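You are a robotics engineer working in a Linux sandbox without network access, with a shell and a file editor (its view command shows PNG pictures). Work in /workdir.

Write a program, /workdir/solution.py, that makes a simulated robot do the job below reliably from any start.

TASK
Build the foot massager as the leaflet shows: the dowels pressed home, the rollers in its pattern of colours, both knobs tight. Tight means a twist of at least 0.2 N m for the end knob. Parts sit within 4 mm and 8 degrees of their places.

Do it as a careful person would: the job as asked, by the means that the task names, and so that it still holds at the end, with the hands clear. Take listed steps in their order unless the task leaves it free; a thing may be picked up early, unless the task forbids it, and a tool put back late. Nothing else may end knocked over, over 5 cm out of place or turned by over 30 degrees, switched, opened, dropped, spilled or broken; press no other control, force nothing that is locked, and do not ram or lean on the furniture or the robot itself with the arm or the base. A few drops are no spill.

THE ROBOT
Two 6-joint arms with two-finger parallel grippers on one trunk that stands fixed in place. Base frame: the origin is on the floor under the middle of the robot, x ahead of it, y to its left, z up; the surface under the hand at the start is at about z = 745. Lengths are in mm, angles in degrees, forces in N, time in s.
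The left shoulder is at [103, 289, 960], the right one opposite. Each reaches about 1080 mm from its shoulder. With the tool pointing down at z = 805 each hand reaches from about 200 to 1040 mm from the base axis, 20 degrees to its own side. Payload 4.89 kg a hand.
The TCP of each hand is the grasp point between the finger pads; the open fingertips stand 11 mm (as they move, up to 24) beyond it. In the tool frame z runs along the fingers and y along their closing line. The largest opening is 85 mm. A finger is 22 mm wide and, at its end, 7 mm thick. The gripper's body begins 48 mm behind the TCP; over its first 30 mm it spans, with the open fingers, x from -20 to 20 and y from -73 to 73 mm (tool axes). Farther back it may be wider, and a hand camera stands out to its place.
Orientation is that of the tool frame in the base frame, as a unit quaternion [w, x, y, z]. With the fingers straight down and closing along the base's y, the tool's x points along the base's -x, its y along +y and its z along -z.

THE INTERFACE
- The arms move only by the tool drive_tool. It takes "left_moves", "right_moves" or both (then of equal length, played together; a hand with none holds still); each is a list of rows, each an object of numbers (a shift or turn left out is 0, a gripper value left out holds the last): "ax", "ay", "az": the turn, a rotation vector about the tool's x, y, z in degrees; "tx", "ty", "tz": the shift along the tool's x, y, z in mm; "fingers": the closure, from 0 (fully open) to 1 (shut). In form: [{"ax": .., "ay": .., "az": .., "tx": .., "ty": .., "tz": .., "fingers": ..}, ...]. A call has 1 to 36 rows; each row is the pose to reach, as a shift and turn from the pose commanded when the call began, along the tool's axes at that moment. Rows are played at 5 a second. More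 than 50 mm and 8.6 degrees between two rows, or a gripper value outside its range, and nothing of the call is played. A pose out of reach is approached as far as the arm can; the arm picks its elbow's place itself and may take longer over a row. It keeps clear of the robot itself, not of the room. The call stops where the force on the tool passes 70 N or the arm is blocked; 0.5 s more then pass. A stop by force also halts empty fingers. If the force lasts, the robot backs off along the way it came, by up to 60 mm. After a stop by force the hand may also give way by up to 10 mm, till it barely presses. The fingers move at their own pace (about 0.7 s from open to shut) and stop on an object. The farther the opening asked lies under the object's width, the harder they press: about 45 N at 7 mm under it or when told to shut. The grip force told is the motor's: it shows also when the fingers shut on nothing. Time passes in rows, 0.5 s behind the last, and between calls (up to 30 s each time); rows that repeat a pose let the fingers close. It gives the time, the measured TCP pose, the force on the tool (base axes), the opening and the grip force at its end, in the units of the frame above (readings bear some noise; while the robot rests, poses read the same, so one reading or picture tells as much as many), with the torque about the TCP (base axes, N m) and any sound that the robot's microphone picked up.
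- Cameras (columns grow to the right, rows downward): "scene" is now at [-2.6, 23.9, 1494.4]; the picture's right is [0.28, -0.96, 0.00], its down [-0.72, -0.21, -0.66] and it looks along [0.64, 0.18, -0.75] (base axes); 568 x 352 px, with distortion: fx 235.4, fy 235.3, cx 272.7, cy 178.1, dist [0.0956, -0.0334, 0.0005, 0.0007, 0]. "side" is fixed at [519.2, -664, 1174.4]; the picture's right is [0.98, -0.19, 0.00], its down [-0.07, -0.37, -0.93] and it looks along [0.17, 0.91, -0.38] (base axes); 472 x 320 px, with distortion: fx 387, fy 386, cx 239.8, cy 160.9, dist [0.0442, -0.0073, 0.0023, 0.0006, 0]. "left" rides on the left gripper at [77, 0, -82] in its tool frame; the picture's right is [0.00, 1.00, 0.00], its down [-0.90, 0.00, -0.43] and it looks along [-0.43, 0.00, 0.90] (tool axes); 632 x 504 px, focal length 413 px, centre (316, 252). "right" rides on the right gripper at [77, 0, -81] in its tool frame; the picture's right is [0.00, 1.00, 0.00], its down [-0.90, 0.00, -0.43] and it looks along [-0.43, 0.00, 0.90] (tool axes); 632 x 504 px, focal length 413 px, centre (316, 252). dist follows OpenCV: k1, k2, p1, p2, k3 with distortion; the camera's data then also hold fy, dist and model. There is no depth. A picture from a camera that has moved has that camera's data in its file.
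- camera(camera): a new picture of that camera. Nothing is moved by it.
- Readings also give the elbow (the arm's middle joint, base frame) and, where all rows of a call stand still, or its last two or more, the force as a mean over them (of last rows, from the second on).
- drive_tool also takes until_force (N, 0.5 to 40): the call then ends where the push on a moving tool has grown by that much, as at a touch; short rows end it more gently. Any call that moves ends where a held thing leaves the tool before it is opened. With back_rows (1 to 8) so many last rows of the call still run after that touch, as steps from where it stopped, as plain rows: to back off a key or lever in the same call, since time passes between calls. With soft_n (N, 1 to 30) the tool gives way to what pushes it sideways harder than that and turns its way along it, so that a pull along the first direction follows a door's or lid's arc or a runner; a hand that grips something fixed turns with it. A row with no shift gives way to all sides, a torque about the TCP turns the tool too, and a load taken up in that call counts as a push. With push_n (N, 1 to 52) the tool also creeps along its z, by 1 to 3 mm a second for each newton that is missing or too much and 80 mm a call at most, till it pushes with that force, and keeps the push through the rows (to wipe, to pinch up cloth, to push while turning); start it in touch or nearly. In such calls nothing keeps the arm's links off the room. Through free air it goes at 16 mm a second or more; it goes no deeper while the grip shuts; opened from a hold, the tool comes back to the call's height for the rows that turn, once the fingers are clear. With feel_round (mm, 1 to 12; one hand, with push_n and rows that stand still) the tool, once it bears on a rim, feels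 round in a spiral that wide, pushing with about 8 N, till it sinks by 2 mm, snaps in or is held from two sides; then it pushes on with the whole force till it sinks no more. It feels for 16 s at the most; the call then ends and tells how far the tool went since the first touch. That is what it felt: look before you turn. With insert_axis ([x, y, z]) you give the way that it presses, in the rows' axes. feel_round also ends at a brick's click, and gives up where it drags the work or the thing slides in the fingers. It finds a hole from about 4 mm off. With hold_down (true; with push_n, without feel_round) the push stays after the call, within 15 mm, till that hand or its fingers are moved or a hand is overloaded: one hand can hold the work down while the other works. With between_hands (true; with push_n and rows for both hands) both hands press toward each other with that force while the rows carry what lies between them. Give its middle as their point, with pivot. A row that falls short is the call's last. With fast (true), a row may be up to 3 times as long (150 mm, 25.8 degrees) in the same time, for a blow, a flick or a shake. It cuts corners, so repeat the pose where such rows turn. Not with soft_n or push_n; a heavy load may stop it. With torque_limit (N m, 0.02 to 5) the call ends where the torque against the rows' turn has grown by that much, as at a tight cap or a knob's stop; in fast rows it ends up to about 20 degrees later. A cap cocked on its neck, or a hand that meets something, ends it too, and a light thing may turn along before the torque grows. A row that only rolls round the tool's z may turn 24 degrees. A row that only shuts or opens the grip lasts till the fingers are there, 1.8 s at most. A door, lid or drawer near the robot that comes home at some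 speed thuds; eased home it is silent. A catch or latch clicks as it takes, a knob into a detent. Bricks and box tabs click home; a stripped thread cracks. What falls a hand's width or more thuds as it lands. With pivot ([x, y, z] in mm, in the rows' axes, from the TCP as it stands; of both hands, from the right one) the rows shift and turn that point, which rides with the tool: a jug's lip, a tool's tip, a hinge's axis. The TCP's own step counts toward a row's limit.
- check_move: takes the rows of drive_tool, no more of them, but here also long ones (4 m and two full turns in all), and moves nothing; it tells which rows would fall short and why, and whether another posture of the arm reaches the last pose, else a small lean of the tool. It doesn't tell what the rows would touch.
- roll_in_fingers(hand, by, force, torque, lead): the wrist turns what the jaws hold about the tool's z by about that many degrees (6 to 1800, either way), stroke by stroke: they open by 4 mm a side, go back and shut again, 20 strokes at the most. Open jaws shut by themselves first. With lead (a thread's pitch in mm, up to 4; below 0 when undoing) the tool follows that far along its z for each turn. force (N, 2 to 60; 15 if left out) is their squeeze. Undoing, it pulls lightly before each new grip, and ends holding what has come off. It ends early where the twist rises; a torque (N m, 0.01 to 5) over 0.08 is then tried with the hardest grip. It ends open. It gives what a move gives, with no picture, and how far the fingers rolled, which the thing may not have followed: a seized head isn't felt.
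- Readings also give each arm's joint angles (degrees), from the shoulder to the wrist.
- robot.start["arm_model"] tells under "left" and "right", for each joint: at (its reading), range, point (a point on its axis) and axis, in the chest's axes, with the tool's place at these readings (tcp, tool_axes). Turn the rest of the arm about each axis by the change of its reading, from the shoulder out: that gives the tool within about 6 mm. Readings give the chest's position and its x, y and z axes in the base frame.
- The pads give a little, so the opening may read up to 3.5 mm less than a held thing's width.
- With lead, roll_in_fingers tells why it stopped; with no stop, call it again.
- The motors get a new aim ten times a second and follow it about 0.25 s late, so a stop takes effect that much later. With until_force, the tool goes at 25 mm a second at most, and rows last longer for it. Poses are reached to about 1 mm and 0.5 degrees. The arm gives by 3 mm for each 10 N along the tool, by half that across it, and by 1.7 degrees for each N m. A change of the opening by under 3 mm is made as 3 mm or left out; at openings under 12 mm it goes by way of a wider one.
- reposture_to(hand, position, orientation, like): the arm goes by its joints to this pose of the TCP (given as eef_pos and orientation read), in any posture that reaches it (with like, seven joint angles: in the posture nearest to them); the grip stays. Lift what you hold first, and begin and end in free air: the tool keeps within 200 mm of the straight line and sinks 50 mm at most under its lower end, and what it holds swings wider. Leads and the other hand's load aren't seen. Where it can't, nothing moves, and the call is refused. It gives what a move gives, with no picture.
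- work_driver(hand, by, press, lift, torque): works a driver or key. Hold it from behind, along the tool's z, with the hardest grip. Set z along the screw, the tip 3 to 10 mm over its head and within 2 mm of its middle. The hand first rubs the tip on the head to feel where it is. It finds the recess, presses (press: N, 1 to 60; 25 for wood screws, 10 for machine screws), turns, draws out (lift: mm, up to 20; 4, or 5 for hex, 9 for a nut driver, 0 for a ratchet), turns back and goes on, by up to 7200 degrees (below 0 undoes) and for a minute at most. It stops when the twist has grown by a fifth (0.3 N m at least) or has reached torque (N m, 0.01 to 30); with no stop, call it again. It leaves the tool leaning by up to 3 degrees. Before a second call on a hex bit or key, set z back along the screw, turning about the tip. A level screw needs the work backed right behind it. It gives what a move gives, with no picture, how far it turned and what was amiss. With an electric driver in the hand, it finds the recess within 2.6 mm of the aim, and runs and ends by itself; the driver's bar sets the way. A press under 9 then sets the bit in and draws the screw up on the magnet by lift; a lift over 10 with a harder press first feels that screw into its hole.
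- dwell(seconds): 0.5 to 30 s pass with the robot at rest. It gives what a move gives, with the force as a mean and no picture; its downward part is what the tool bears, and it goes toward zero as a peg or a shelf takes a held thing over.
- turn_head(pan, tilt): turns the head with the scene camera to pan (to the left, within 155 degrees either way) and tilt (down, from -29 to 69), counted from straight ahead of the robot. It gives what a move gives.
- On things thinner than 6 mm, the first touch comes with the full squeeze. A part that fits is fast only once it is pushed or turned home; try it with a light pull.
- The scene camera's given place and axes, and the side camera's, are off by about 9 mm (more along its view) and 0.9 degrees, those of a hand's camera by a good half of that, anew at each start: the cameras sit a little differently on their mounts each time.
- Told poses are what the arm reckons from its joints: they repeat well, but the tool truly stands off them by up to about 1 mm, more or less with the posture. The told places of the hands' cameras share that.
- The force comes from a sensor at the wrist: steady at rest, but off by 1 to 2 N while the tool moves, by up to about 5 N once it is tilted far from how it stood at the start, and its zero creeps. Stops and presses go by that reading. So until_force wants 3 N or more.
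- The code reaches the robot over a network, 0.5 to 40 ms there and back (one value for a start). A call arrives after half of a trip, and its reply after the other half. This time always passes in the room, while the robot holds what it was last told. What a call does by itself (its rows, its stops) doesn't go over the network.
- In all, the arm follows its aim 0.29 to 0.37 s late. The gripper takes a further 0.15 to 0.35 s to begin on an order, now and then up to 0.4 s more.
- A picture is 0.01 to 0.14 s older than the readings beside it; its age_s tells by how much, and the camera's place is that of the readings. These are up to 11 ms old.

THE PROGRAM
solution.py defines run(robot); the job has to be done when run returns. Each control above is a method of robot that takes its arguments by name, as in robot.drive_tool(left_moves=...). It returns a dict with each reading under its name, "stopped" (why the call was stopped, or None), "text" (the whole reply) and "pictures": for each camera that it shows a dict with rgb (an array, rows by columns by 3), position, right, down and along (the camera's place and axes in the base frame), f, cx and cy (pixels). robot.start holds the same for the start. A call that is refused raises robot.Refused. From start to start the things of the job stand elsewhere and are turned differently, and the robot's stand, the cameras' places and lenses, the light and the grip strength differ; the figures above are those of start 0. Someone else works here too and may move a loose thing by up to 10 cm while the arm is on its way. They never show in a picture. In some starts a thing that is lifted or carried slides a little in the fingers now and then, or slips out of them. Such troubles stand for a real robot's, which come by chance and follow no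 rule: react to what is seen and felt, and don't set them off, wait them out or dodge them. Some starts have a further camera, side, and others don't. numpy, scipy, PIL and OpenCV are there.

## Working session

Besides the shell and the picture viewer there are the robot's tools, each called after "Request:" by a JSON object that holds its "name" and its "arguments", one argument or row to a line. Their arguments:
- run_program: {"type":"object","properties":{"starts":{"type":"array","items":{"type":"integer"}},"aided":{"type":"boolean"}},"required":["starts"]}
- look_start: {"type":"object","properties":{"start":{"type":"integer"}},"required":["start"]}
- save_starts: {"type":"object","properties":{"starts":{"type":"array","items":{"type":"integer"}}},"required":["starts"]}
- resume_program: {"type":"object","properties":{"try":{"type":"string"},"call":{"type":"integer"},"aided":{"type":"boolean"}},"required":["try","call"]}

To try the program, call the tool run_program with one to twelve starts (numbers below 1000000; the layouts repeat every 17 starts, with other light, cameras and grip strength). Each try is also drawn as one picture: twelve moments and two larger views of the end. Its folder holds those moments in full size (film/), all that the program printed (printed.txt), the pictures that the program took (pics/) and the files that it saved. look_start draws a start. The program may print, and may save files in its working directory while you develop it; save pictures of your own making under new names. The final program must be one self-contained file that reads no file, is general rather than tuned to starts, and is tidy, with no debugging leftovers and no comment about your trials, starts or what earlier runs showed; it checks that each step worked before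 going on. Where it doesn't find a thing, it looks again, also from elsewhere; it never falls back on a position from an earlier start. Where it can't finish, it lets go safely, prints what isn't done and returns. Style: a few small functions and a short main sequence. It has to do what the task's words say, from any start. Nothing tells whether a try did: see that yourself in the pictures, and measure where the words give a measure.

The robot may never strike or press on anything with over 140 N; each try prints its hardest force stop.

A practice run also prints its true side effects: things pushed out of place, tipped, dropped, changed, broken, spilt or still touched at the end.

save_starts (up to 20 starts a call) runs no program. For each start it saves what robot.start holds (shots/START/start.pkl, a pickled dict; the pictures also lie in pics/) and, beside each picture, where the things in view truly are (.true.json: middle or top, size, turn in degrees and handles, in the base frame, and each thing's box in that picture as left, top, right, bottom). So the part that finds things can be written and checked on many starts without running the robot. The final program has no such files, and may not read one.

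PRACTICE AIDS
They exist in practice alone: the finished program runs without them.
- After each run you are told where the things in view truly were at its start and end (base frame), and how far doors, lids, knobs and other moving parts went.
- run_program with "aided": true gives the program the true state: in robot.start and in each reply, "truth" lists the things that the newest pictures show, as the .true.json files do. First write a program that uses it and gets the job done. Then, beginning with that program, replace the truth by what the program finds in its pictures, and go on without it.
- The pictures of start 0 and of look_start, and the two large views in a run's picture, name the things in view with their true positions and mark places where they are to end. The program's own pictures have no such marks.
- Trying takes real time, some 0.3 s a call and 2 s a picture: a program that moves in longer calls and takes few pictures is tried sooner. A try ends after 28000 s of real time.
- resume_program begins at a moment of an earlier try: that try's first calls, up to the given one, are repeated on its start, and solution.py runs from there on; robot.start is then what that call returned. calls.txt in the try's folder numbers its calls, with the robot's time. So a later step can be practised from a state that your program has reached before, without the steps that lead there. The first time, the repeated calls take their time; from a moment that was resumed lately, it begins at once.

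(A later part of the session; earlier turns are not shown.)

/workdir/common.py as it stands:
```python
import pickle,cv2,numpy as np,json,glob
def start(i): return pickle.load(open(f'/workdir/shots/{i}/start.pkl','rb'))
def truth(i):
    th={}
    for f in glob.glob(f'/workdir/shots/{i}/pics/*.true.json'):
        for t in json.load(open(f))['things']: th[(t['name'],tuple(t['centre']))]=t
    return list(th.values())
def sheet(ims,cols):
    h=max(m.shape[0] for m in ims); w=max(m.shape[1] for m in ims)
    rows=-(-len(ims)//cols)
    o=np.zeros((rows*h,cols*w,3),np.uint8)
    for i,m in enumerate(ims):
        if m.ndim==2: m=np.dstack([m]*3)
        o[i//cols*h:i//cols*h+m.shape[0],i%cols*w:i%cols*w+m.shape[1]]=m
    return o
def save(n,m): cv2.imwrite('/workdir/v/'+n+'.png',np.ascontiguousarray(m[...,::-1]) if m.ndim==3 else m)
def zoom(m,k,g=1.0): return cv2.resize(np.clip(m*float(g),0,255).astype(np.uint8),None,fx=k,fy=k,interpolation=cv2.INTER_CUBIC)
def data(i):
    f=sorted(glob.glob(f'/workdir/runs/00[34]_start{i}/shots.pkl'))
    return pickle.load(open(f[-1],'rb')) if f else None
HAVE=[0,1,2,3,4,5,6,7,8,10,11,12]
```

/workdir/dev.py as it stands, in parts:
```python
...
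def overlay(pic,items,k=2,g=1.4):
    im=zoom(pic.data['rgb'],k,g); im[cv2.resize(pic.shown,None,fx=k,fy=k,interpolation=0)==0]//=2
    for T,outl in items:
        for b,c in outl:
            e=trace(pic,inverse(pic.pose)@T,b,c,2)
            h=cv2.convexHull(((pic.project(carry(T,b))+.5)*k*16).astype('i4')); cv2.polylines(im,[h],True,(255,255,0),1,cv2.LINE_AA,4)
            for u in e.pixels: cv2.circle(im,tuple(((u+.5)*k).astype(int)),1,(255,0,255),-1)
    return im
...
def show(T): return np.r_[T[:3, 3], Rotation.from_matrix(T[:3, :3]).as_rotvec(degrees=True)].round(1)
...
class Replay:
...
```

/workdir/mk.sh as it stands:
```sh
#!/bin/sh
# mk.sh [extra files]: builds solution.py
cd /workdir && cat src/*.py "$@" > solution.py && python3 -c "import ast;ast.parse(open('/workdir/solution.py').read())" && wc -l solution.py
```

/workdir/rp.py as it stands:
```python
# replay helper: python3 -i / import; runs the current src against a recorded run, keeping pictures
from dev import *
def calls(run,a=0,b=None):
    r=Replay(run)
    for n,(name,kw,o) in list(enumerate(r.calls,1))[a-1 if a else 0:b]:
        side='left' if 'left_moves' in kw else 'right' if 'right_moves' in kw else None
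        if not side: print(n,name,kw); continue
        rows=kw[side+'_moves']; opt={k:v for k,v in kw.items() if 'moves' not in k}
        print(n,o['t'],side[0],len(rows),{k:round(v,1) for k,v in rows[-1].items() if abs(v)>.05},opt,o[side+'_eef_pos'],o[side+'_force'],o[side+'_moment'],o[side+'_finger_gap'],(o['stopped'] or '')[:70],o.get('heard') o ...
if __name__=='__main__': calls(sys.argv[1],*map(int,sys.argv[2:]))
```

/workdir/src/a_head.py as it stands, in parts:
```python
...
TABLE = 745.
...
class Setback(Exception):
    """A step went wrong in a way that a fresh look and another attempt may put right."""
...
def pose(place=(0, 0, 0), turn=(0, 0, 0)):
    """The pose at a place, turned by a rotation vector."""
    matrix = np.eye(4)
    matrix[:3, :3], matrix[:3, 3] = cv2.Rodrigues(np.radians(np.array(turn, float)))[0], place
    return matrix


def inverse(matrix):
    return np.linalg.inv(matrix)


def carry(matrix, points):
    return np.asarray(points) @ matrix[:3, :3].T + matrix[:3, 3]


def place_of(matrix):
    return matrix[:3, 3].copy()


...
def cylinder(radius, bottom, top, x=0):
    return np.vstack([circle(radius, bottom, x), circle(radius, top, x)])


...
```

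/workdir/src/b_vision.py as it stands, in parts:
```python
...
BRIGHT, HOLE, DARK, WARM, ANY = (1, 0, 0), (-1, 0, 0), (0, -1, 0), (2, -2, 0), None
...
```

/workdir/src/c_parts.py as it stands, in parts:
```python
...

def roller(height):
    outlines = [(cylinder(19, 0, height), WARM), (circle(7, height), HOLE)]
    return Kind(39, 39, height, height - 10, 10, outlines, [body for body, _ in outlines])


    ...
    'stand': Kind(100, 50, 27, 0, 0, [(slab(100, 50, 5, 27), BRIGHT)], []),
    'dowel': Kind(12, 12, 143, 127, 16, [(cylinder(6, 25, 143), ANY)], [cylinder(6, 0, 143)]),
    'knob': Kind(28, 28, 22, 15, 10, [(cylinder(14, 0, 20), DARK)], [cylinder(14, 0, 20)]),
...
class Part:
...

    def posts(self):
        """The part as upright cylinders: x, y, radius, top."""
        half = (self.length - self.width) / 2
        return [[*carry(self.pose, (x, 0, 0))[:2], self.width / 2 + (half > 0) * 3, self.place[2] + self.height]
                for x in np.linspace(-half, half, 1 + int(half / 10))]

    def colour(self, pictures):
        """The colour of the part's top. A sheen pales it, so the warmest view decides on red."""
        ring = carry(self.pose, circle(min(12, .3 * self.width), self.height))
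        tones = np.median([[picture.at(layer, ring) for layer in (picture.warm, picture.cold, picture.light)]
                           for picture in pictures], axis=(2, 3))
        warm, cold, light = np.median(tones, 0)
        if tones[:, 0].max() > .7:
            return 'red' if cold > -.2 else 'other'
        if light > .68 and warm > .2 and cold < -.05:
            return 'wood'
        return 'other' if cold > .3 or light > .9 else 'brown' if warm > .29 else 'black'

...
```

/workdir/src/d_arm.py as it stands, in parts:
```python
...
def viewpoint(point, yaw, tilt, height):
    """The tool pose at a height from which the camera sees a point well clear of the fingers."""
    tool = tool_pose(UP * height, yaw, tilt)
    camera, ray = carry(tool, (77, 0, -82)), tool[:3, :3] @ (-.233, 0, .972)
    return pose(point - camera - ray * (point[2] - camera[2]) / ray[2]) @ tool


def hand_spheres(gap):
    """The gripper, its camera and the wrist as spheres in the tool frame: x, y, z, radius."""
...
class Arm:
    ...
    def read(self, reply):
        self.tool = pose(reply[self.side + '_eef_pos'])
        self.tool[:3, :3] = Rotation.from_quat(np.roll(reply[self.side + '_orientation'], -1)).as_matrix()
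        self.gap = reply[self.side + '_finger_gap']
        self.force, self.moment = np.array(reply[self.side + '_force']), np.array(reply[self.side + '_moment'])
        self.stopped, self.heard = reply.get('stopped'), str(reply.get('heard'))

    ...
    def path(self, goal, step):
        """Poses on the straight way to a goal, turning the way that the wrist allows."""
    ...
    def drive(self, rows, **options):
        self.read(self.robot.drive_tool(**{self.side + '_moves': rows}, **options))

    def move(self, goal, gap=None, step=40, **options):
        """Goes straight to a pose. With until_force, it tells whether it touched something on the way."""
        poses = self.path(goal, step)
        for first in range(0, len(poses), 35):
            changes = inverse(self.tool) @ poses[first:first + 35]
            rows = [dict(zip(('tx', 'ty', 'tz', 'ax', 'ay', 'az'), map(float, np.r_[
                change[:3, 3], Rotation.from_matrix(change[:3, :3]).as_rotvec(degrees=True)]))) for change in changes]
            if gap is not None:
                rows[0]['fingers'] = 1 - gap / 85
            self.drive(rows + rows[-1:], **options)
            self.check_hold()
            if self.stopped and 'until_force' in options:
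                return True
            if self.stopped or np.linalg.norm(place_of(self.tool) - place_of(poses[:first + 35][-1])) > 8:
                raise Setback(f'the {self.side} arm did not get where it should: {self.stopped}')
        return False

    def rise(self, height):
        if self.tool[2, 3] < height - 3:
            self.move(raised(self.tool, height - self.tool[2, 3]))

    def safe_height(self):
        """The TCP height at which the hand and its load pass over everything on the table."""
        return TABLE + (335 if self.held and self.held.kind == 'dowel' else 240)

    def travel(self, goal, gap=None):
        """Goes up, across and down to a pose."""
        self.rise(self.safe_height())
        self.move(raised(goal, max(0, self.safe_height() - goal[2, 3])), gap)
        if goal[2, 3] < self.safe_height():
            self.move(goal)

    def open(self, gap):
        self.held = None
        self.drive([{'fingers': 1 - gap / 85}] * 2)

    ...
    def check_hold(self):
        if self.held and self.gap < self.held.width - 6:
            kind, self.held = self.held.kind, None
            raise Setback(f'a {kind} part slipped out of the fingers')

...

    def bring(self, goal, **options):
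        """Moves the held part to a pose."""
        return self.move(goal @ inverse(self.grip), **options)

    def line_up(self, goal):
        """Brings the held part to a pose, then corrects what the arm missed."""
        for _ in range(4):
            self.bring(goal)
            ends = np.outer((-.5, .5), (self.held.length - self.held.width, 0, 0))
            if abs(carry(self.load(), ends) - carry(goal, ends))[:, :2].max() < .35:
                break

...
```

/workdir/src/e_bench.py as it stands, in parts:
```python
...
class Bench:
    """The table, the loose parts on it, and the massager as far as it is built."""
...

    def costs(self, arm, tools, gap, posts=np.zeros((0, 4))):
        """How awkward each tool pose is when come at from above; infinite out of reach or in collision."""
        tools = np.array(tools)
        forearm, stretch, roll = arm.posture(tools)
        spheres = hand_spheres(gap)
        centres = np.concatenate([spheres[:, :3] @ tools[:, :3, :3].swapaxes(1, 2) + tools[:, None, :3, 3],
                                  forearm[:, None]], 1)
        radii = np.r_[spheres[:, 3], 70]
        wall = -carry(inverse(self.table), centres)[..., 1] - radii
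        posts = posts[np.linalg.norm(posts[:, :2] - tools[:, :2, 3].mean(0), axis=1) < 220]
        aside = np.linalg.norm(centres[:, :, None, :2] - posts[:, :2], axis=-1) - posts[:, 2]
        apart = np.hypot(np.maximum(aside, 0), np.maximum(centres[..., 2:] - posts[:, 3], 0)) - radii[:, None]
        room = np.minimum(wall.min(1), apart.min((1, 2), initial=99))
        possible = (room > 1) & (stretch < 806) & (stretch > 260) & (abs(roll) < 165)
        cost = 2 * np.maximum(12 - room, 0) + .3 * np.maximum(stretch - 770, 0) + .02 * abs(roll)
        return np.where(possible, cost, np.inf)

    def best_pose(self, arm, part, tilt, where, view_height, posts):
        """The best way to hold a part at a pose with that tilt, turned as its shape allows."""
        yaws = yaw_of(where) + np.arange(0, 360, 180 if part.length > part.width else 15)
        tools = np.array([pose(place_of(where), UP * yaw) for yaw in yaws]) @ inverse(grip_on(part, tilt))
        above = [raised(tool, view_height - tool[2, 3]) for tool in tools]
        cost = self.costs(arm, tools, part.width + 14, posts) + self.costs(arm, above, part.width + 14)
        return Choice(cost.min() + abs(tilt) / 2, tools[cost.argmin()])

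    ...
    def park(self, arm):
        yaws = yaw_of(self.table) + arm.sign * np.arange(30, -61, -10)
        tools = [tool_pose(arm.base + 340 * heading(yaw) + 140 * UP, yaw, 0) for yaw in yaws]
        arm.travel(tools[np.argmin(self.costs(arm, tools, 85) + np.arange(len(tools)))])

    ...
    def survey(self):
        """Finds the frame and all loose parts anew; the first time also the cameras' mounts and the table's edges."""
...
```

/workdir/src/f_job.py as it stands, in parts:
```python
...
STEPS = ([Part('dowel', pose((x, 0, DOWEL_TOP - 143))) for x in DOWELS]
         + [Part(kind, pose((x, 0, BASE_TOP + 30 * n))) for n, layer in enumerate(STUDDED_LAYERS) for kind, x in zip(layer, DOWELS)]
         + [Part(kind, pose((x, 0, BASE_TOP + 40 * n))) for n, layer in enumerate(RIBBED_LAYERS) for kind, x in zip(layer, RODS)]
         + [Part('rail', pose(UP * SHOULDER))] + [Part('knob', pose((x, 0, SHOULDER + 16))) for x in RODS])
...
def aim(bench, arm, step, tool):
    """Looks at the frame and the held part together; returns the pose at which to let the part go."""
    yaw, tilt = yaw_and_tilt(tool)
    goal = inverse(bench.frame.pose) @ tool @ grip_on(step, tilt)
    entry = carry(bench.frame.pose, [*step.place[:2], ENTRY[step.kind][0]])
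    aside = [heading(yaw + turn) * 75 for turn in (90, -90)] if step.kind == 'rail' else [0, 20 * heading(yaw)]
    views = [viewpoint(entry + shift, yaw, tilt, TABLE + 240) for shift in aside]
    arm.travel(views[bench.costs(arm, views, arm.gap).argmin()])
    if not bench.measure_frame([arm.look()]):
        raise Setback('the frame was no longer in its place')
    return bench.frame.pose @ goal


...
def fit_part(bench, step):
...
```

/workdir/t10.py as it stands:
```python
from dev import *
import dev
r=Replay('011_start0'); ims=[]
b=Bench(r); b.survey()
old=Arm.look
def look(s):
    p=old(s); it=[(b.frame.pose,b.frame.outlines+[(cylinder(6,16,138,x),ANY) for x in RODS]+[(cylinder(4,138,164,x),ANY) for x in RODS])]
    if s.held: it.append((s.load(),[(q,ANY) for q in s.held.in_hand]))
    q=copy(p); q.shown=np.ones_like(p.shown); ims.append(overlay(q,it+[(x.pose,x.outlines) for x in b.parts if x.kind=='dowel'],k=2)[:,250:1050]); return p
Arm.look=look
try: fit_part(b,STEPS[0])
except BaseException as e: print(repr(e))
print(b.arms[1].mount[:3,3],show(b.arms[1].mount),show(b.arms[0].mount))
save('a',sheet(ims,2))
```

View /workdir/v/a.png

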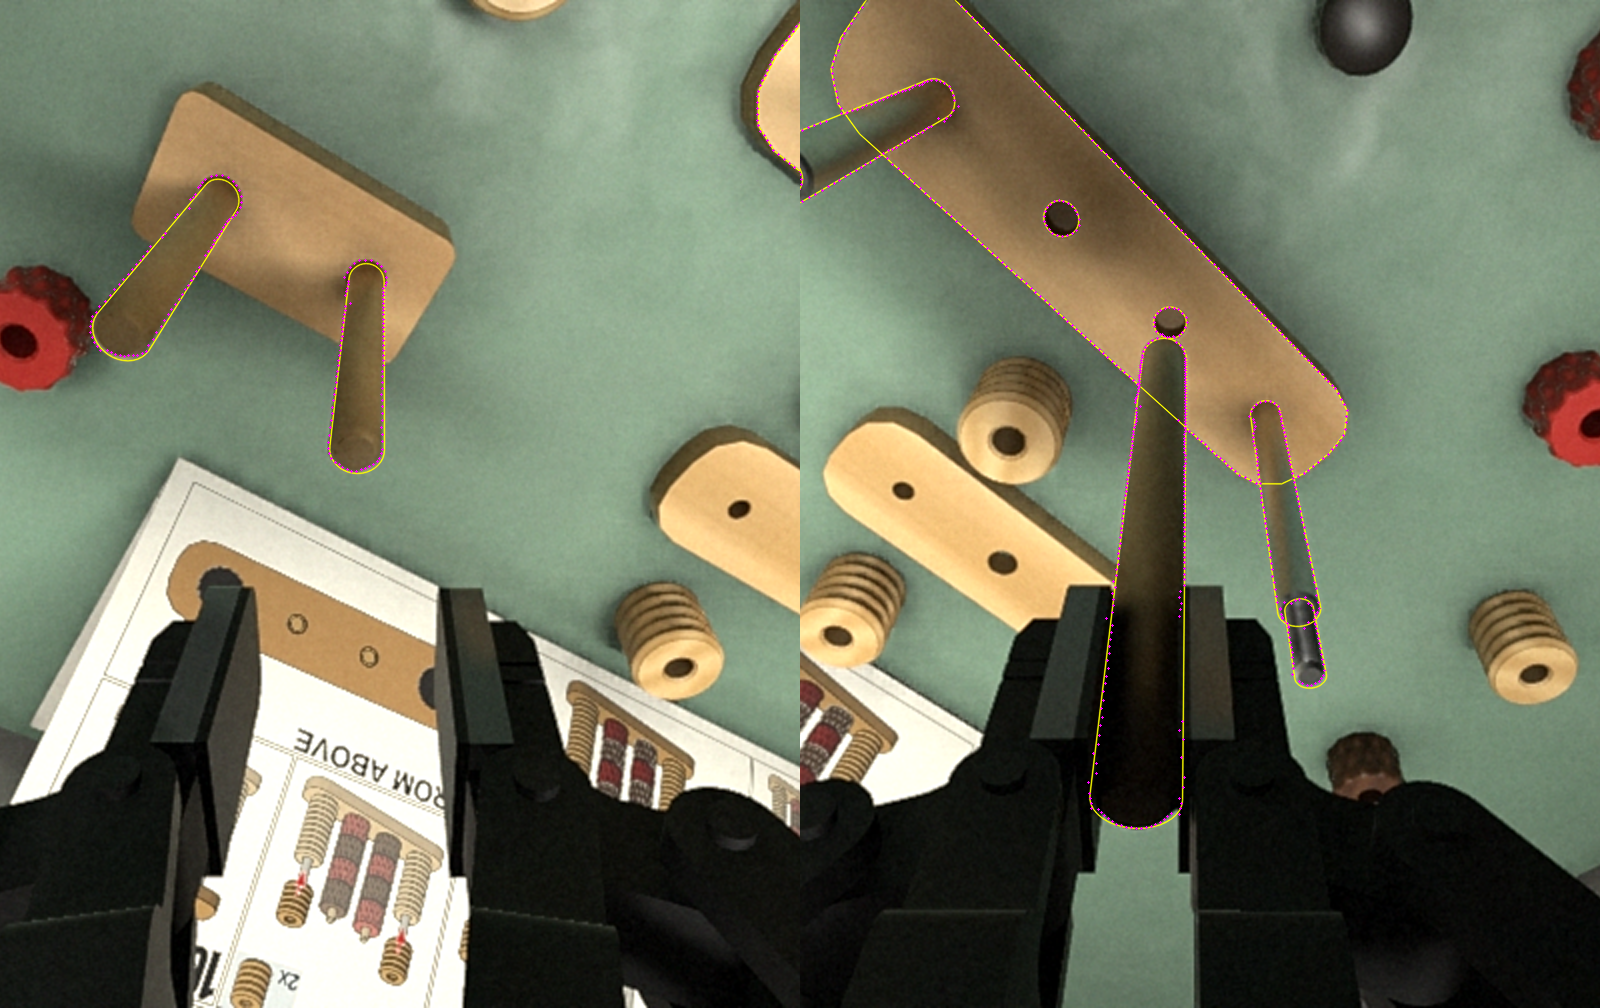

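```bash
cd /workdir && python3 - <<'E'
s=open('src/d_arm.py').read()
s=s.replace('''            if self.stopped and 'until_force' in options:
                return True
            if self.stopped or np.linalg.norm(place_of(self.tool) - place_of(poses[:first + 35][-1])) > 8:
                raise''','''            if self.stopped or np.linalg.norm(place_of(self.tool) - place_of(poses[:first + 35][-1])) > 6:
                if 'until_force' in options:
                    return True
                raise''')
s=s.replace('''    def bring(self''','''    def spheres(self):
        """The hand and what it holds, as spheres in the tool frame."""
        if not self.held:
            return hand_spheres(85)
        axis = carry(inverse(self.held.pose), np.array(self.held.posts())[:, [0, 1, 3]])
        load = [[*carry(self.grip, (x, 0, 0)), self.held.width / 2] for x in axis[:, 0]]
        return np.vstack([hand_spheres(self.gap), load])

    def bring(self''')
s=s.replace('''        axis = carry(inverse(self.held.pose), np.array(self.held.posts())[:, [0, 1, 3]])
        load = [[*carry(self.grip, (x, 0, 0)), self.held.width / 2] for x in axis[:, 0]]
''','''        load = [[*point, self.held.width / 2] for point in carry(self.grip, self.held.spine())]
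''')
s=s.replace('''            ends = np.outer((-.5, .5), (self.held.length - self.held.width, 0, 0))
            if abs(carry(self.load(), ends) - carry(goal, ends))[:, :2].max() < .35:
''','''            if abs(carry(self.load() - goal, self.held.spine()))[:, :2].max() < .4:
''')
open('src/d_arm.py','w').write(s)
s=open('src/c_parts.py').read()
old=s[s.index("    def posts(self):"):s.index("    def colour(self")]
s=s.replace(old,'''    def spine(self):
        """Points along the middle of the underside."""
        half = (self.length - self.width) / 2
        return np.outer(np.linspace(-half, half, 1 + int(half / 10)), (1, 0, 0))

    def posts(self):
        """The part as upright cylinders: x, y, radius, top."""
        radius = self.width / 2 + 3 * (self.length > self.width)
        return [[x, y, radius, z + self.height] for x, y, z in carry(self.pose, self.spine())]

''')
s=s.replace("[(cylinder(6, 25, 143), ANY)], [cylinder(6, 0, 143)])","[(DOWEL[DOWEL[:, 2] > 0] + 0, ANY)], [DOWEL])")
s=s.replace("[(DOWEL[DOWEL[:, 2] > 0] + 0, ANY)], [DOWEL])","[(dowel(24, 143), ANY)], [dowel(0, 143)])")
s=s.replace('''def roller(height):''','''def dowel(bottom, top, x=0):
    return np.vstack([cylinder(6, bottom + 1, top - 1, x), cylinder(5, bottom, top, x)])


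def roller(height):''')
open('src/c_parts.py','w').write(s)
s=open('src/e_bench.py').read()
s=s.replace("def costs(self, arm, tools, gap, posts","def costs(self, arm, tools, spheres, posts").replace("        spheres = hand_spheres(gap)\n","")
s=s.replace("cost = self.costs(arm, tools, part.width + 14, posts) + self.costs(arm, above, part.width + 14)","spheres = hand_spheres(part.width + 14)\n        cost = self.costs(arm, tools, spheres, posts) + self.costs(arm, above, spheres)")
s=s.replace("self.costs(arm, tools, 85)","self.costs(arm, tools, arm.spheres())")
open('src/e_bench.py','w').write(s)
s=open('src/f_job.py').read()
s=s.replace('''    views = [viewpoint(entry + shift, yaw, tilt, TABLE + 240) for shift in aside]
    arm.travel(views[bench.costs(arm, views, arm.gap).argmin()])
''','''    views = [viewpoint(entry + shift, yaw, tilt, height) for height in (TABLE + 240, arm.safe_height()) for shift in aside]
    arm.travel(views[bench.costs(arm, views, arm.spheres(), bench.posts()).argmin()])
''')
open('src/f_job.py','w').write(s)
E
./mk.sh devlog.py && python3 t10.py
```

```text
1017 solution.py
 cost [4. 5.]
 pick dowel [810.02 -20.57 749.  ] right [32. -7.]
  seen 0.87 [ 0.03 -0.21  0.  ] brown
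  gap 11.9 [ 0.   0.7  0.   0.2  0.1 -0.1]
  grip dowel 0.99 [ 2.8  0.8 -0.3  0.1  0.8 -0. ]
  frame 0.9 [ 0.3 -0.1 -0.4  0.   0.  -0. ] truth None
 put [45. -7.] at [679.69 192.77 751.59]
  try (0, 0, 0) [-0.84  0.48 13.19] True [ 0.2 -0.4  5.   0.   0.3 -0.1] z 12.0 [ 0.2  0.  -0.5]
  pushed 5.0 [ 0.1 -0.3 14.1] snap
End('diverged at 45')
[ 5.62  3.49 -5.6 ] [ 5.6  3.5 -5.6 -0.3 -0.1 -0.2] [ 1.8 -0.1  1.6 -0.2  0.  -0.4]
```

Request:
{"name": "run_program", "arguments": {
  "starts": [0],
  "aided": true
}}

```text
start 0: the program ran to its end; ended at 69 s after 45 calls; force stops 0; side effects: none; picture: runs/012_start0/film.png
truly, at the start (base frame, mm): massager frame middle [680.0, 165.0, 827.0], turned -90.0 degrees; ribbed roller middle [554.0, 96.0, 765.0], turned -57.0 degrees; ribbed roller middle [883.0, 184.0, 765.0], turned -158.0 degrees; ribbed roller middle [618.0, -5.0, 765.0], turned -3.0 degrees; brown studded roller middle [608.0, 498.0, 760.0], turned -134.0 degrees; red studded roller middle [513.0, 244.0, 760.0], turned 142.0 degrees; brown studded roller middle [592.0, -176.0, 760.0], turned 179.0 degrees; red studded roller middle [895.0, -115.0, 760.0], turned 80.0 degrees; red studded roller middle [588.0, 334.0, 760.0], turned 95.0 degrees; brown studded roller middle [639.0, -114.0, 760.0], turned 4.0 degrees; red studded roller middle [552.0, -93.0, 760.0], turned -72.0 degrees; brown studded roller middle [788.0, 448.0, 760.0], turned -118.0 degrees; ribbed roller middle [675.0, 421.0, 765.0], turned -11.0 degrees; ribbed roller middle [705.0, -34.0, 765.0], turned -117.0 degrees; ribbed roller middle [751.0, 176.0, 765.0], turned -105.0 degrees; side rail middle [815.0, 245.0, 753.0], turned -90.0 degrees
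truly, at the end (base frame, mm): massager frame middle [680.0, 165.0, 827.0], turned -90.0 degrees; ribbed roller middle [554.0, 96.0, 765.0], turned -57.0 degrees; ribbed roller middle [883.0, 184.0, 765.0], turned -158.0 degrees; ribbed roller middle [618.0, -5.0, 765.0], turned -3.0 degrees; brown studded roller middle [608.0, 498.0, 760.0], turned -134.0 degrees; red studded roller middle [513.0, 244.0, 760.0], turned 142.0 degrees; brown studded roller middle [592.0, -176.0, 760.0], turned 179.0 degrees; red studded roller middle [895.0, -115.0, 760.0], turned 80.0 degrees; red studded roller middle [588.0, 334.0, 760.0], turned 95.0 degrees; brown studded roller middle [639.0, -114.0, 760.0], turned 4.0 degrees; red studded roller middle [552.0, -93.0, 760.0], turned -72.0 degrees; brown studded roller middle [788.0, 448.0, 760.0], turned -118.0 degrees; ribbed roller middle [675.0, 421.0, 765.0], turned -11.0 degrees; ribbed roller middle [705.0, -34.0, 765.0], turned -117.0 degrees; ribbed roller middle [751.0, 176.0, 765.0], turned -105.0 degrees; side rail middle [815.0, 245.0, 753.0], turned -90.0 degrees
CRASH
```

```bash
cd /workdir && cat runs/012_start0/log.txt | cut -c1-200; python3 rp.py 012_start0 39
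```

```text
STEP dowel [27.  0.  7.] call 26 t 33.2
 cost [4. 5.]
 pick dowel [810.4  -20.78 749.  ] right [32. -7.]
  seen 0.88 [0.09 0.04 0.  ] brown
  gap 11.9 [-0.8  0.4 -0.1  0.2  0.1  0. ]
  grip dowel 0.99 [ 2.7  0.8 -0.8 -0.   0.8 -0. ]
  frame 0.91 [ 0.3  0.1 -0.2  0.   0.   0. ] truth [-0.1  0.5 -0.1]
 put [45. -7.] at [679.88 192.51 751.85]
  try (0, 0, 0) [-0.1   0.2  12.99] True [ 1.2  1.   4.9  0.5 -0.  -0.1] z 11.9 [ 0.5  0.  -2.1]
   ! 43 66 drive_tool snap 
  pushed 5.2 [ 0.3  0.  12.4] snap
Traceback (most recent call last):
  File "solution.py", line 1015, in run
    try: real_run(REC)
         ~~~~~~~~^^^^^
  File "solution.py", line 983, in run
    fit_part(bench, step)
    ~~~~~~~~^^^^^^^^^^^^^
  File "solution.py", line 969, in fit_part
    set_on(bench, holding[0] if holding else fetch(bench, step), step)
    ~~~~~~^^^^^^^^^^^^^^^^^^^^^^^^^^^^^^^^^^^^^^^^^^^^^^^^^^^^^^^^^^^^
  File "solution.py", line 888, in set_on
    arm.rise(arm.safe_height())
    ~~~~~~~~^^^^^^^^^^^^^^^^^^^
  File "solution.py", line 535, in rise
    self.move(raised(self.tool, height - self.tool[2, 3]))
    ~~~~~~~~~^^^^^^^^^^^^^^^^^^^^^^^^^^^^^^^^^^^^^^^^^^^^^
  File "solution.py", line 530, in move
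    raise Setback(f'the {self.side} arm did not get where it should: {self.stopped}')
<run_path>.Setback: the right arm did not get where it should: None

39 57.9 r 6 {'tx': 24.1, 'ty': -0.8, 'tz': 166.5, 'ax': 0.4, 'ay': 0.3, 'az': 0.2} {} [677.8, 189.7, 911.8] [0.2, 0.1, -0.2] [-0.02, 0.03, 0.02] 11.9  
40 59.0 r 2 {'tx': 1.2, 'ty': 0.3, 'tz': 11.1, 'ay': -0.2, 'az': -0.3} {} [677.7, 189.4, 900.1] [0.5, -0.1, 1.0] [-0.02, 0.08, 0.02] 11.9  
41 60.1 r 2 {'tx': -0.6, 'ty': 0.4, 'tz': -0.4, 'ax': -0.2, 'ay': 0.1, 'az': 0.2} {} [678.1, 190.6, 900.6] [0.2, -0.1, 0.6] [-0.02, 0.03, 0.01] 11.9  
42 61.8 r 7 {'tx': 2.7, 'ty': -0.1, 'tz': 15.8, 'ay': -0.3, 'az': 0.2} {'until_force': 5} [678.7, 190.7, 892.5] [0.5, 0.0, -2.1] [-0.01, 0.07, 0.01] 11.6 stopped in row 6 (right hand): the force on the tool changed by as muc 
43 65.9 r 17 {'tx': 2.2, 'ty': -0.1, 'tz': 15.8} {'until_force': 18} [679.0, 190.4, 885.8] [0.3, 0.0, 12.4] [-0.13, 0.04, 0.01] 11.6  snap
44 67.8 r 2 {'fingers': 0.7} {} [679.1, 190.4, 885.2] [0.0, 0.4, 0.7] [-0.07, 0.01, 0.0] 26.4  
45 69.3 r 4 {'tx': -14.6, 'tz': -98.7} {} [678.8, 190.4, 977.5] [-0.1, -0.1, 0.1] [-0.01, -0.01, -0.01] 26.4  
```

```bash
cd /workdir && python3 - <<'E'
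s=open('src/d_arm.py').read()
old=s[s.index("    def move(self"):s.index("    def rise(self")]
new='''    def move(self, goal, gap=None, step=40, **options):
        """Goes straight to a pose. With until_force, it tells whether it touched something on the way."""
        for _ in range(4):
            poses = self.path(goal, step)
            rows = [dict(zip(('tx', 'ty', 'tz', 'ax', 'ay', 'az'), map(float, np.r_[
                change[:3, 3], Rotation.from_matrix(change[:3, :3]).as_rotvec(degrees=True)])))
                for change in inverse(self.tool) @ poses[:35]]
            if gap is not None:
                rows[0]['fingers'] = 1 - gap / 85
            self.drive(rows + rows[-1:], **options)
            self.check_hold()
            arrived = len(poses) == len(rows) and np.linalg.norm(place_of(self.tool) - place_of(goal)) < 4
            if 'until_force' in options and len(poses) == len(rows):
                return bool(self.stopped) or not arrived
            if self.stopped:
                break
            if arrived:
                return False
        raise Setback(f'the {self.side} arm did not get where it should: {self.stopped}')

'''
s=s.replace(old,new)
open('src/d_arm.py','w').write(s)
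E
./mk.sh devlog.py
```

```text
1020 solution.py
```

Request:
{"name": "run_program", "arguments": {
  "starts": [0],
  "aided": true
}}

```text
start 0: the program ran to its end; ended at 212 s after 132 calls; force stops 0; side effects: fm roller8 is still touched; picture: runs/013_start0/film.png
truly, at the start (base frame, mm): massager frame middle [680.0, 165.0, 827.0], turned -90.0 degrees; ribbed roller middle [554.0, 96.0, 765.0], turned -57.0 degrees; ribbed roller middle [883.0, 184.0, 765.0], turned -158.0 degrees; ribbed roller middle [618.0, -5.0, 765.0], turned -3.0 degrees; brown studded roller middle [608.0, 498.0, 760.0], turned -134.0 degrees; red studded roller middle [513.0, 244.0, 760.0], turned 142.0 degrees; brown studded roller middle [592.0, -176.0, 760.0], turned 179.0 degrees; red studded roller middle [895.0, -115.0, 760.0], turned 80.0 degrees; red studded roller middle [588.0, 334.0, 760.0], turned 95.0 degrees; brown studded roller middle [639.0, -114.0, 760.0], turned 4.0 degrees; red studded roller middle [552.0, -93.0, 760.0], turned -72.0 degrees; brown studded roller middle [788.0, 448.0, 760.0], turned -118.0 degrees; ribbed roller middle [675.0, 421.0, 765.0], turned -11.0 degrees; ribbed roller middle [705.0, -34.0, 765.0], turned -117.0 degrees; ribbed roller middle [751.0, 176.0, 765.0], turned -105.0 degrees; side rail middle [815.0, 245.0, 753.0], turned -90.0 degrees
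truly, at the end (base frame, mm): massager frame middle [680.0, 165.0, 827.0], turned -90.0 degrees; ribbed roller middle [554.0, 96.0, 765.0], turned -57.0 degrees; ribbed roller middle [883.0, 184.0, 765.0], turned -158.0 degrees; ribbed roller middle [618.0, -5.0, 765.0], turned -3.0 degrees; brown studded roller middle [608.0, 498.0, 760.0], turned -134.0 degrees; red studded roller middle [513.0, 244.0, 760.0], turned 142.0 degrees; brown studded roller middle [592.0, -176.0, 760.0], turned 179.0 degrees; red studded roller middle [895.0, -115.0, 760.0], turned 80.0 degrees; red studded roller middle [588.0, 334.0, 760.0], turned 95.0 degrees; brown studded roller middle [678.0, 192.0, 916.0], turned -10.0 degrees; red studded roller middle [552.0, -93.0, 760.0], turned -72.0 degrees; brown studded roller middle [788.0, 448.0, 760.0], turned -118.0 degrees; ribbed roller middle [675.0, 421.0, 765.0], turned -11.0 degrees; ribbed roller middle [705.0, -34.0, 765.0], turned -117.0 degrees; ribbed roller middle [751.0, 176.0, 765.0], turned -105.0 degrees; side rail middle [815.0, 245.0, 753.0], turned -90.0 degrees
CRASH
```

```bash
cd /workdir && grep -v '^    \|^  File' runs/013_start0/log.txt | cut -c1-200; python3 rp.py 013_start0 104 114
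```

```text
STEP dowel [27.  0.  7.] call 26 t 34.3
 cost [4. 5.]
 pick dowel [810.25 -21.56 749.  ] right [32. -7.]
  seen 0.85 [0.15 0.57 0.  ] brown
  gap 11.9 [0.  0.1 0.4 0.  0.2 0.2]
  grip dowel 1.0 [ 2.6  0.3 -0.6  0.1  0.8 -0. ]
  frame 0.88 [ 0.5 -0.4 -0.8  0.   0.   0. ] truth [-0.2  0.2 -0. ]
 put [45. -7.] at [679.78 192.25 751.19]
  try (0, 0, 0) [-0.04 -0.14 12.78] True [-0.   0.   6.2  0.1 -0.  -0.1] z 13.2 [ 0.8  0.5 -1.5]
   ! 44 68 drive_tool snap 
  pushed 6.0 [-0.1 -0.7 11.6] snap
  frame 0.87 [-0.3  0.2 -0.5  0.   0.   0.1] truth [-0.4 -0.   0. ]
  on 0.82 [-0.5  0.4 -2.3 -0.6 -0.3 -0. ] wood
  touch [0.84 0.55 1.18] [-0.3 -0.2  1.4]
  press 20 [1.84 0.45 0.98] [-0.4  0.1 20.7] None
  press 35 [2.74 0.15 0.78] [-0.5  0.5 34.9] None
  press 50 [ 3.44 -0.15  0.68] [-1.3  1.3 48.8] None
  touch [0.04 0.25 0.78] [ 0.1 -0.7  1.1]
STEP dowel [-27.   0.   7.] call 61 t 98.7
 cost [0. 6.]
 pick dowel [811.95 -75.56 749.  ] right [17. -0.]
  seen 0.88 [-0.37  0.49  0.  ] wood
  gap 11.9 [-0.3  0.  -0.1  0.   0.2 -0.1]
  grip dowel 0.96 [2.2 0.6 0.3 0.1 0.3 0. ]
  frame 0.8 [ 0.4 -0.   0.1  0.   0.  -0. ] truth [-0.4  0.3  0. ]
 put [45. -0.] at [679.61 138.34 752.06]
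  try (0, 0, 0) [-0.06  0.29 13.13] True [ 0.1  0.7  6.   0.1  0.  -0.1] z 13.0 [-0.1 -0.5 -1.5]
  pushed 8.4 [ 0.4 -0.2 -1.3] None
  frame 0.85 [-0.2 -0.3 -0.9  0.   0.   0. ] truth [-0.1  0.2  0.1]
  on 0.76 [ 0.1  0.1 -0.2  0.2  0.2 -0. ] wood
  touch [ 0.41 -0.08  4.28] [ 0.2 -0.2  0.5]
  press 20 [1.41 1.12 3.98] [ 0.3 -0.3 20.7] None
   ! 89 147 drive_tool snap 
  press 35 [1.81 1.02 0.28] [ 0.4 -0.1 34.9] snap
  press 50 [3.01 1.92 0.08] [ 0.4 -0.1 50.4] None
  touch [-0.19  0.02  0.48] [ 0.4 -0.2  0.7]
STEP brown [27.  0. 16.] call 95 t 156.2
 cost [ 0. 30.]
 pick brown [ 637.99 -113.84  745.  ] left [-30.  -0.]
  seen 0.63 [-0.41 -0.4   0.  ] brown
  gap 38.9 [ 0.1 -0.1 -0.3 -0.   0.1  0. ]
  grip brown 0.66 [ 2.9 -1.2 -1.2 -0.1 -0.7  0. ]
  frame 0.82 [-1.   0.9  0.1  0.   0.   0. ] truth [-1.1 -0.8  0.1]
 put [-45.  -0.] at [678.9  191.17 831.11]
  try (0, 0, 0) [-0.17  0.28 68.35] True [ 0.4 -0.  62.4 -0.3 -0.3  0. ] z 148.4 [ 0.  -0.4  0.8]
  try (0, 0, 0) [ 0.08  0.27 67.24] True [ 0.7 -0.1 62.2 -0.   0.   0. ] z 148.2 [ 0.  -0.6  0.4]
  try (1.2, 0, 0) [ 1.57 -0.12 67.47] True [ 1.3  0.3 62.1 -0.3 -0.3  0. ] z 148.1 [-0.1 -0.6  1. ]
  try (-1.2, 0, 0) [-1.41 -0.08 67.94] True [-1.   0.2 62.1 -0.1  0.1  0. ] z 148.1 [-0.1 -0.8  0.9]
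  try (0, 1.2, 0) [-0.06  1.48 68.07] True [ 0.   1.9 62.1  0.5 -0.1 -0.5] z 148.1 [-0.1  0.   1.3]
  try (0, -1.2, 0) [-0.28 -1.14 67.66] True [ 0.6 -1.4 62.1 -0.5 -0.   0.3] z 148.1 [-0.1 -0.4  0.8]
Traceback (most recent call last):
<run_path>.Setback: a brown part would not go on

104 180.4 l 9 {'tx': 63.3, 'ty': 272.8, 'tz': -0.6, 'ay': 0.1, 'az': 14.9} {} [718.5, 153.9, 984.7] [-0.2, -0.4, -0.3] [0.03, -0.05, 0.0] 38.9  
105 camera {'camera': 'left'}
106 181.8 l 3 {'tx': 57.2, 'ty': -0.2, 'tz': 0.1, 'ax': -0.4, 'ay': 0.2, 'az': 0.3} {} [678.3, 193.9, 984.9] [0.0, -0.4, -0.4] [0.05, 0.0, 0.0] 38.9  
107 183.1 l 3 {'tx': 0.1, 'ty': -0.7, 'tz': 40.7, 'ax': 0.3, 'ay': 0.1, 'az': -0.2} {} [677.6, 193.5, 943.7] [0.0, -0.2, -0.1] [0.02, 0.0, 0.0] 38.9  
108 184.2 l 2 {'tx': 0.2, 'ty': 0.4, 'tz': 10.5, 'ax': -0.3, 'ay': 0.3} {} [677.5, 194.5, 933.3] [0.1, 0.2, -0.5] [-0.03, 0.03, 0.01] 38.9  
109 185.3 l 2 {'tx': -0.5, 'ty': -0.3, 'ay': -0.2} {} [677.6, 193.5, 933.4] [0.1, -0.1, -0.5] [0.01, 0.03, 0.0] 38.9  
110 186.4 l 2 {'tx': 0.3, 'ty': 0.4, 'tz': 0.2, 'ax': -0.1, 'ay': -0.1} {} [677.5, 194.1, 933.6] [0.2, -0.2, -0.9] [0.02, 0.01, 0.02] 38.9  
111 187.6 l 16 {'tx': -0.9, 'ty': -0.8, 'tz': 71.3, 'ax': 0.5, 'ay': 0.1} {'until_force': 5} [677.9, 193.9, 927.6] [0.0, -0.4, 0.8] [-0.03, -0.02, -0.01] 38.9 stopped in row 4 (left hand): the force on the tool changed by as much 
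112 188.8 l 2 {'tz': -5.6} {} [677.9, 194.2, 933.7] [0.1, 0.1, -1.3] [-0.01, 0.03, -0.03] 38.9  
113 189.9 l 2 {'ty': -0.3, 'tz': 0.5, 'ax': -0.3, 'ay': 0.3} {} [678.0, 194.0, 932.5] [-0.5, 0.1, -0.5] [-0.02, -0.07, -0.01] 38.9  
114 191.1 l 16 {'tx': -0.8, 'ty': -0.5, 'tz': 70.2, 'ay': -0.2} {'until_force': 5} [678.2, 193.4, 927.4] [0.0, -0.6, 0.4] [-0.02, 0.02, 0.0] 38.9 stopped in row 4 (left hand): the force on the tool changed by as much 
```

```bash
cd /workdir && cat > t10.py <<'E'
from dev import *
run_=sys.argv[1]
r=Replay(run_); ims=[]
b=Bench(r); b.survey()
old=Arm.look
def look(s):
    g=s.grip; p=old(s)
    if s.held:
        q=copy(p); q.shown=np.ones_like(p.shown)
        it=[(s.load(),[(q,ANY) for q in s.held.in_hand])]
        ims.append(overlay(q,it,k=3,g=2.2)[600:1400,550:1350])
    return p
Arm.look=look
import dev
say=lambda *a:None
dev.say=say
try:
    for st in STEPS: fit_part(b,st); b.fitted.append(st)
except BaseException as e: print(repr(e))
print(show(b.arms[1].mount),show(b.arms[0].mount))
save('a',sheet(ims[-2:],2))
E
python3 t10.py 013_start0
```

```text
Setback('a brown part would not go on')
[ 5.9  3.7 -5.7 -0.2 -0.2 -0.2] [ 1.7 -0.2  1.7 -0.1  0.1 -0.4]
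```

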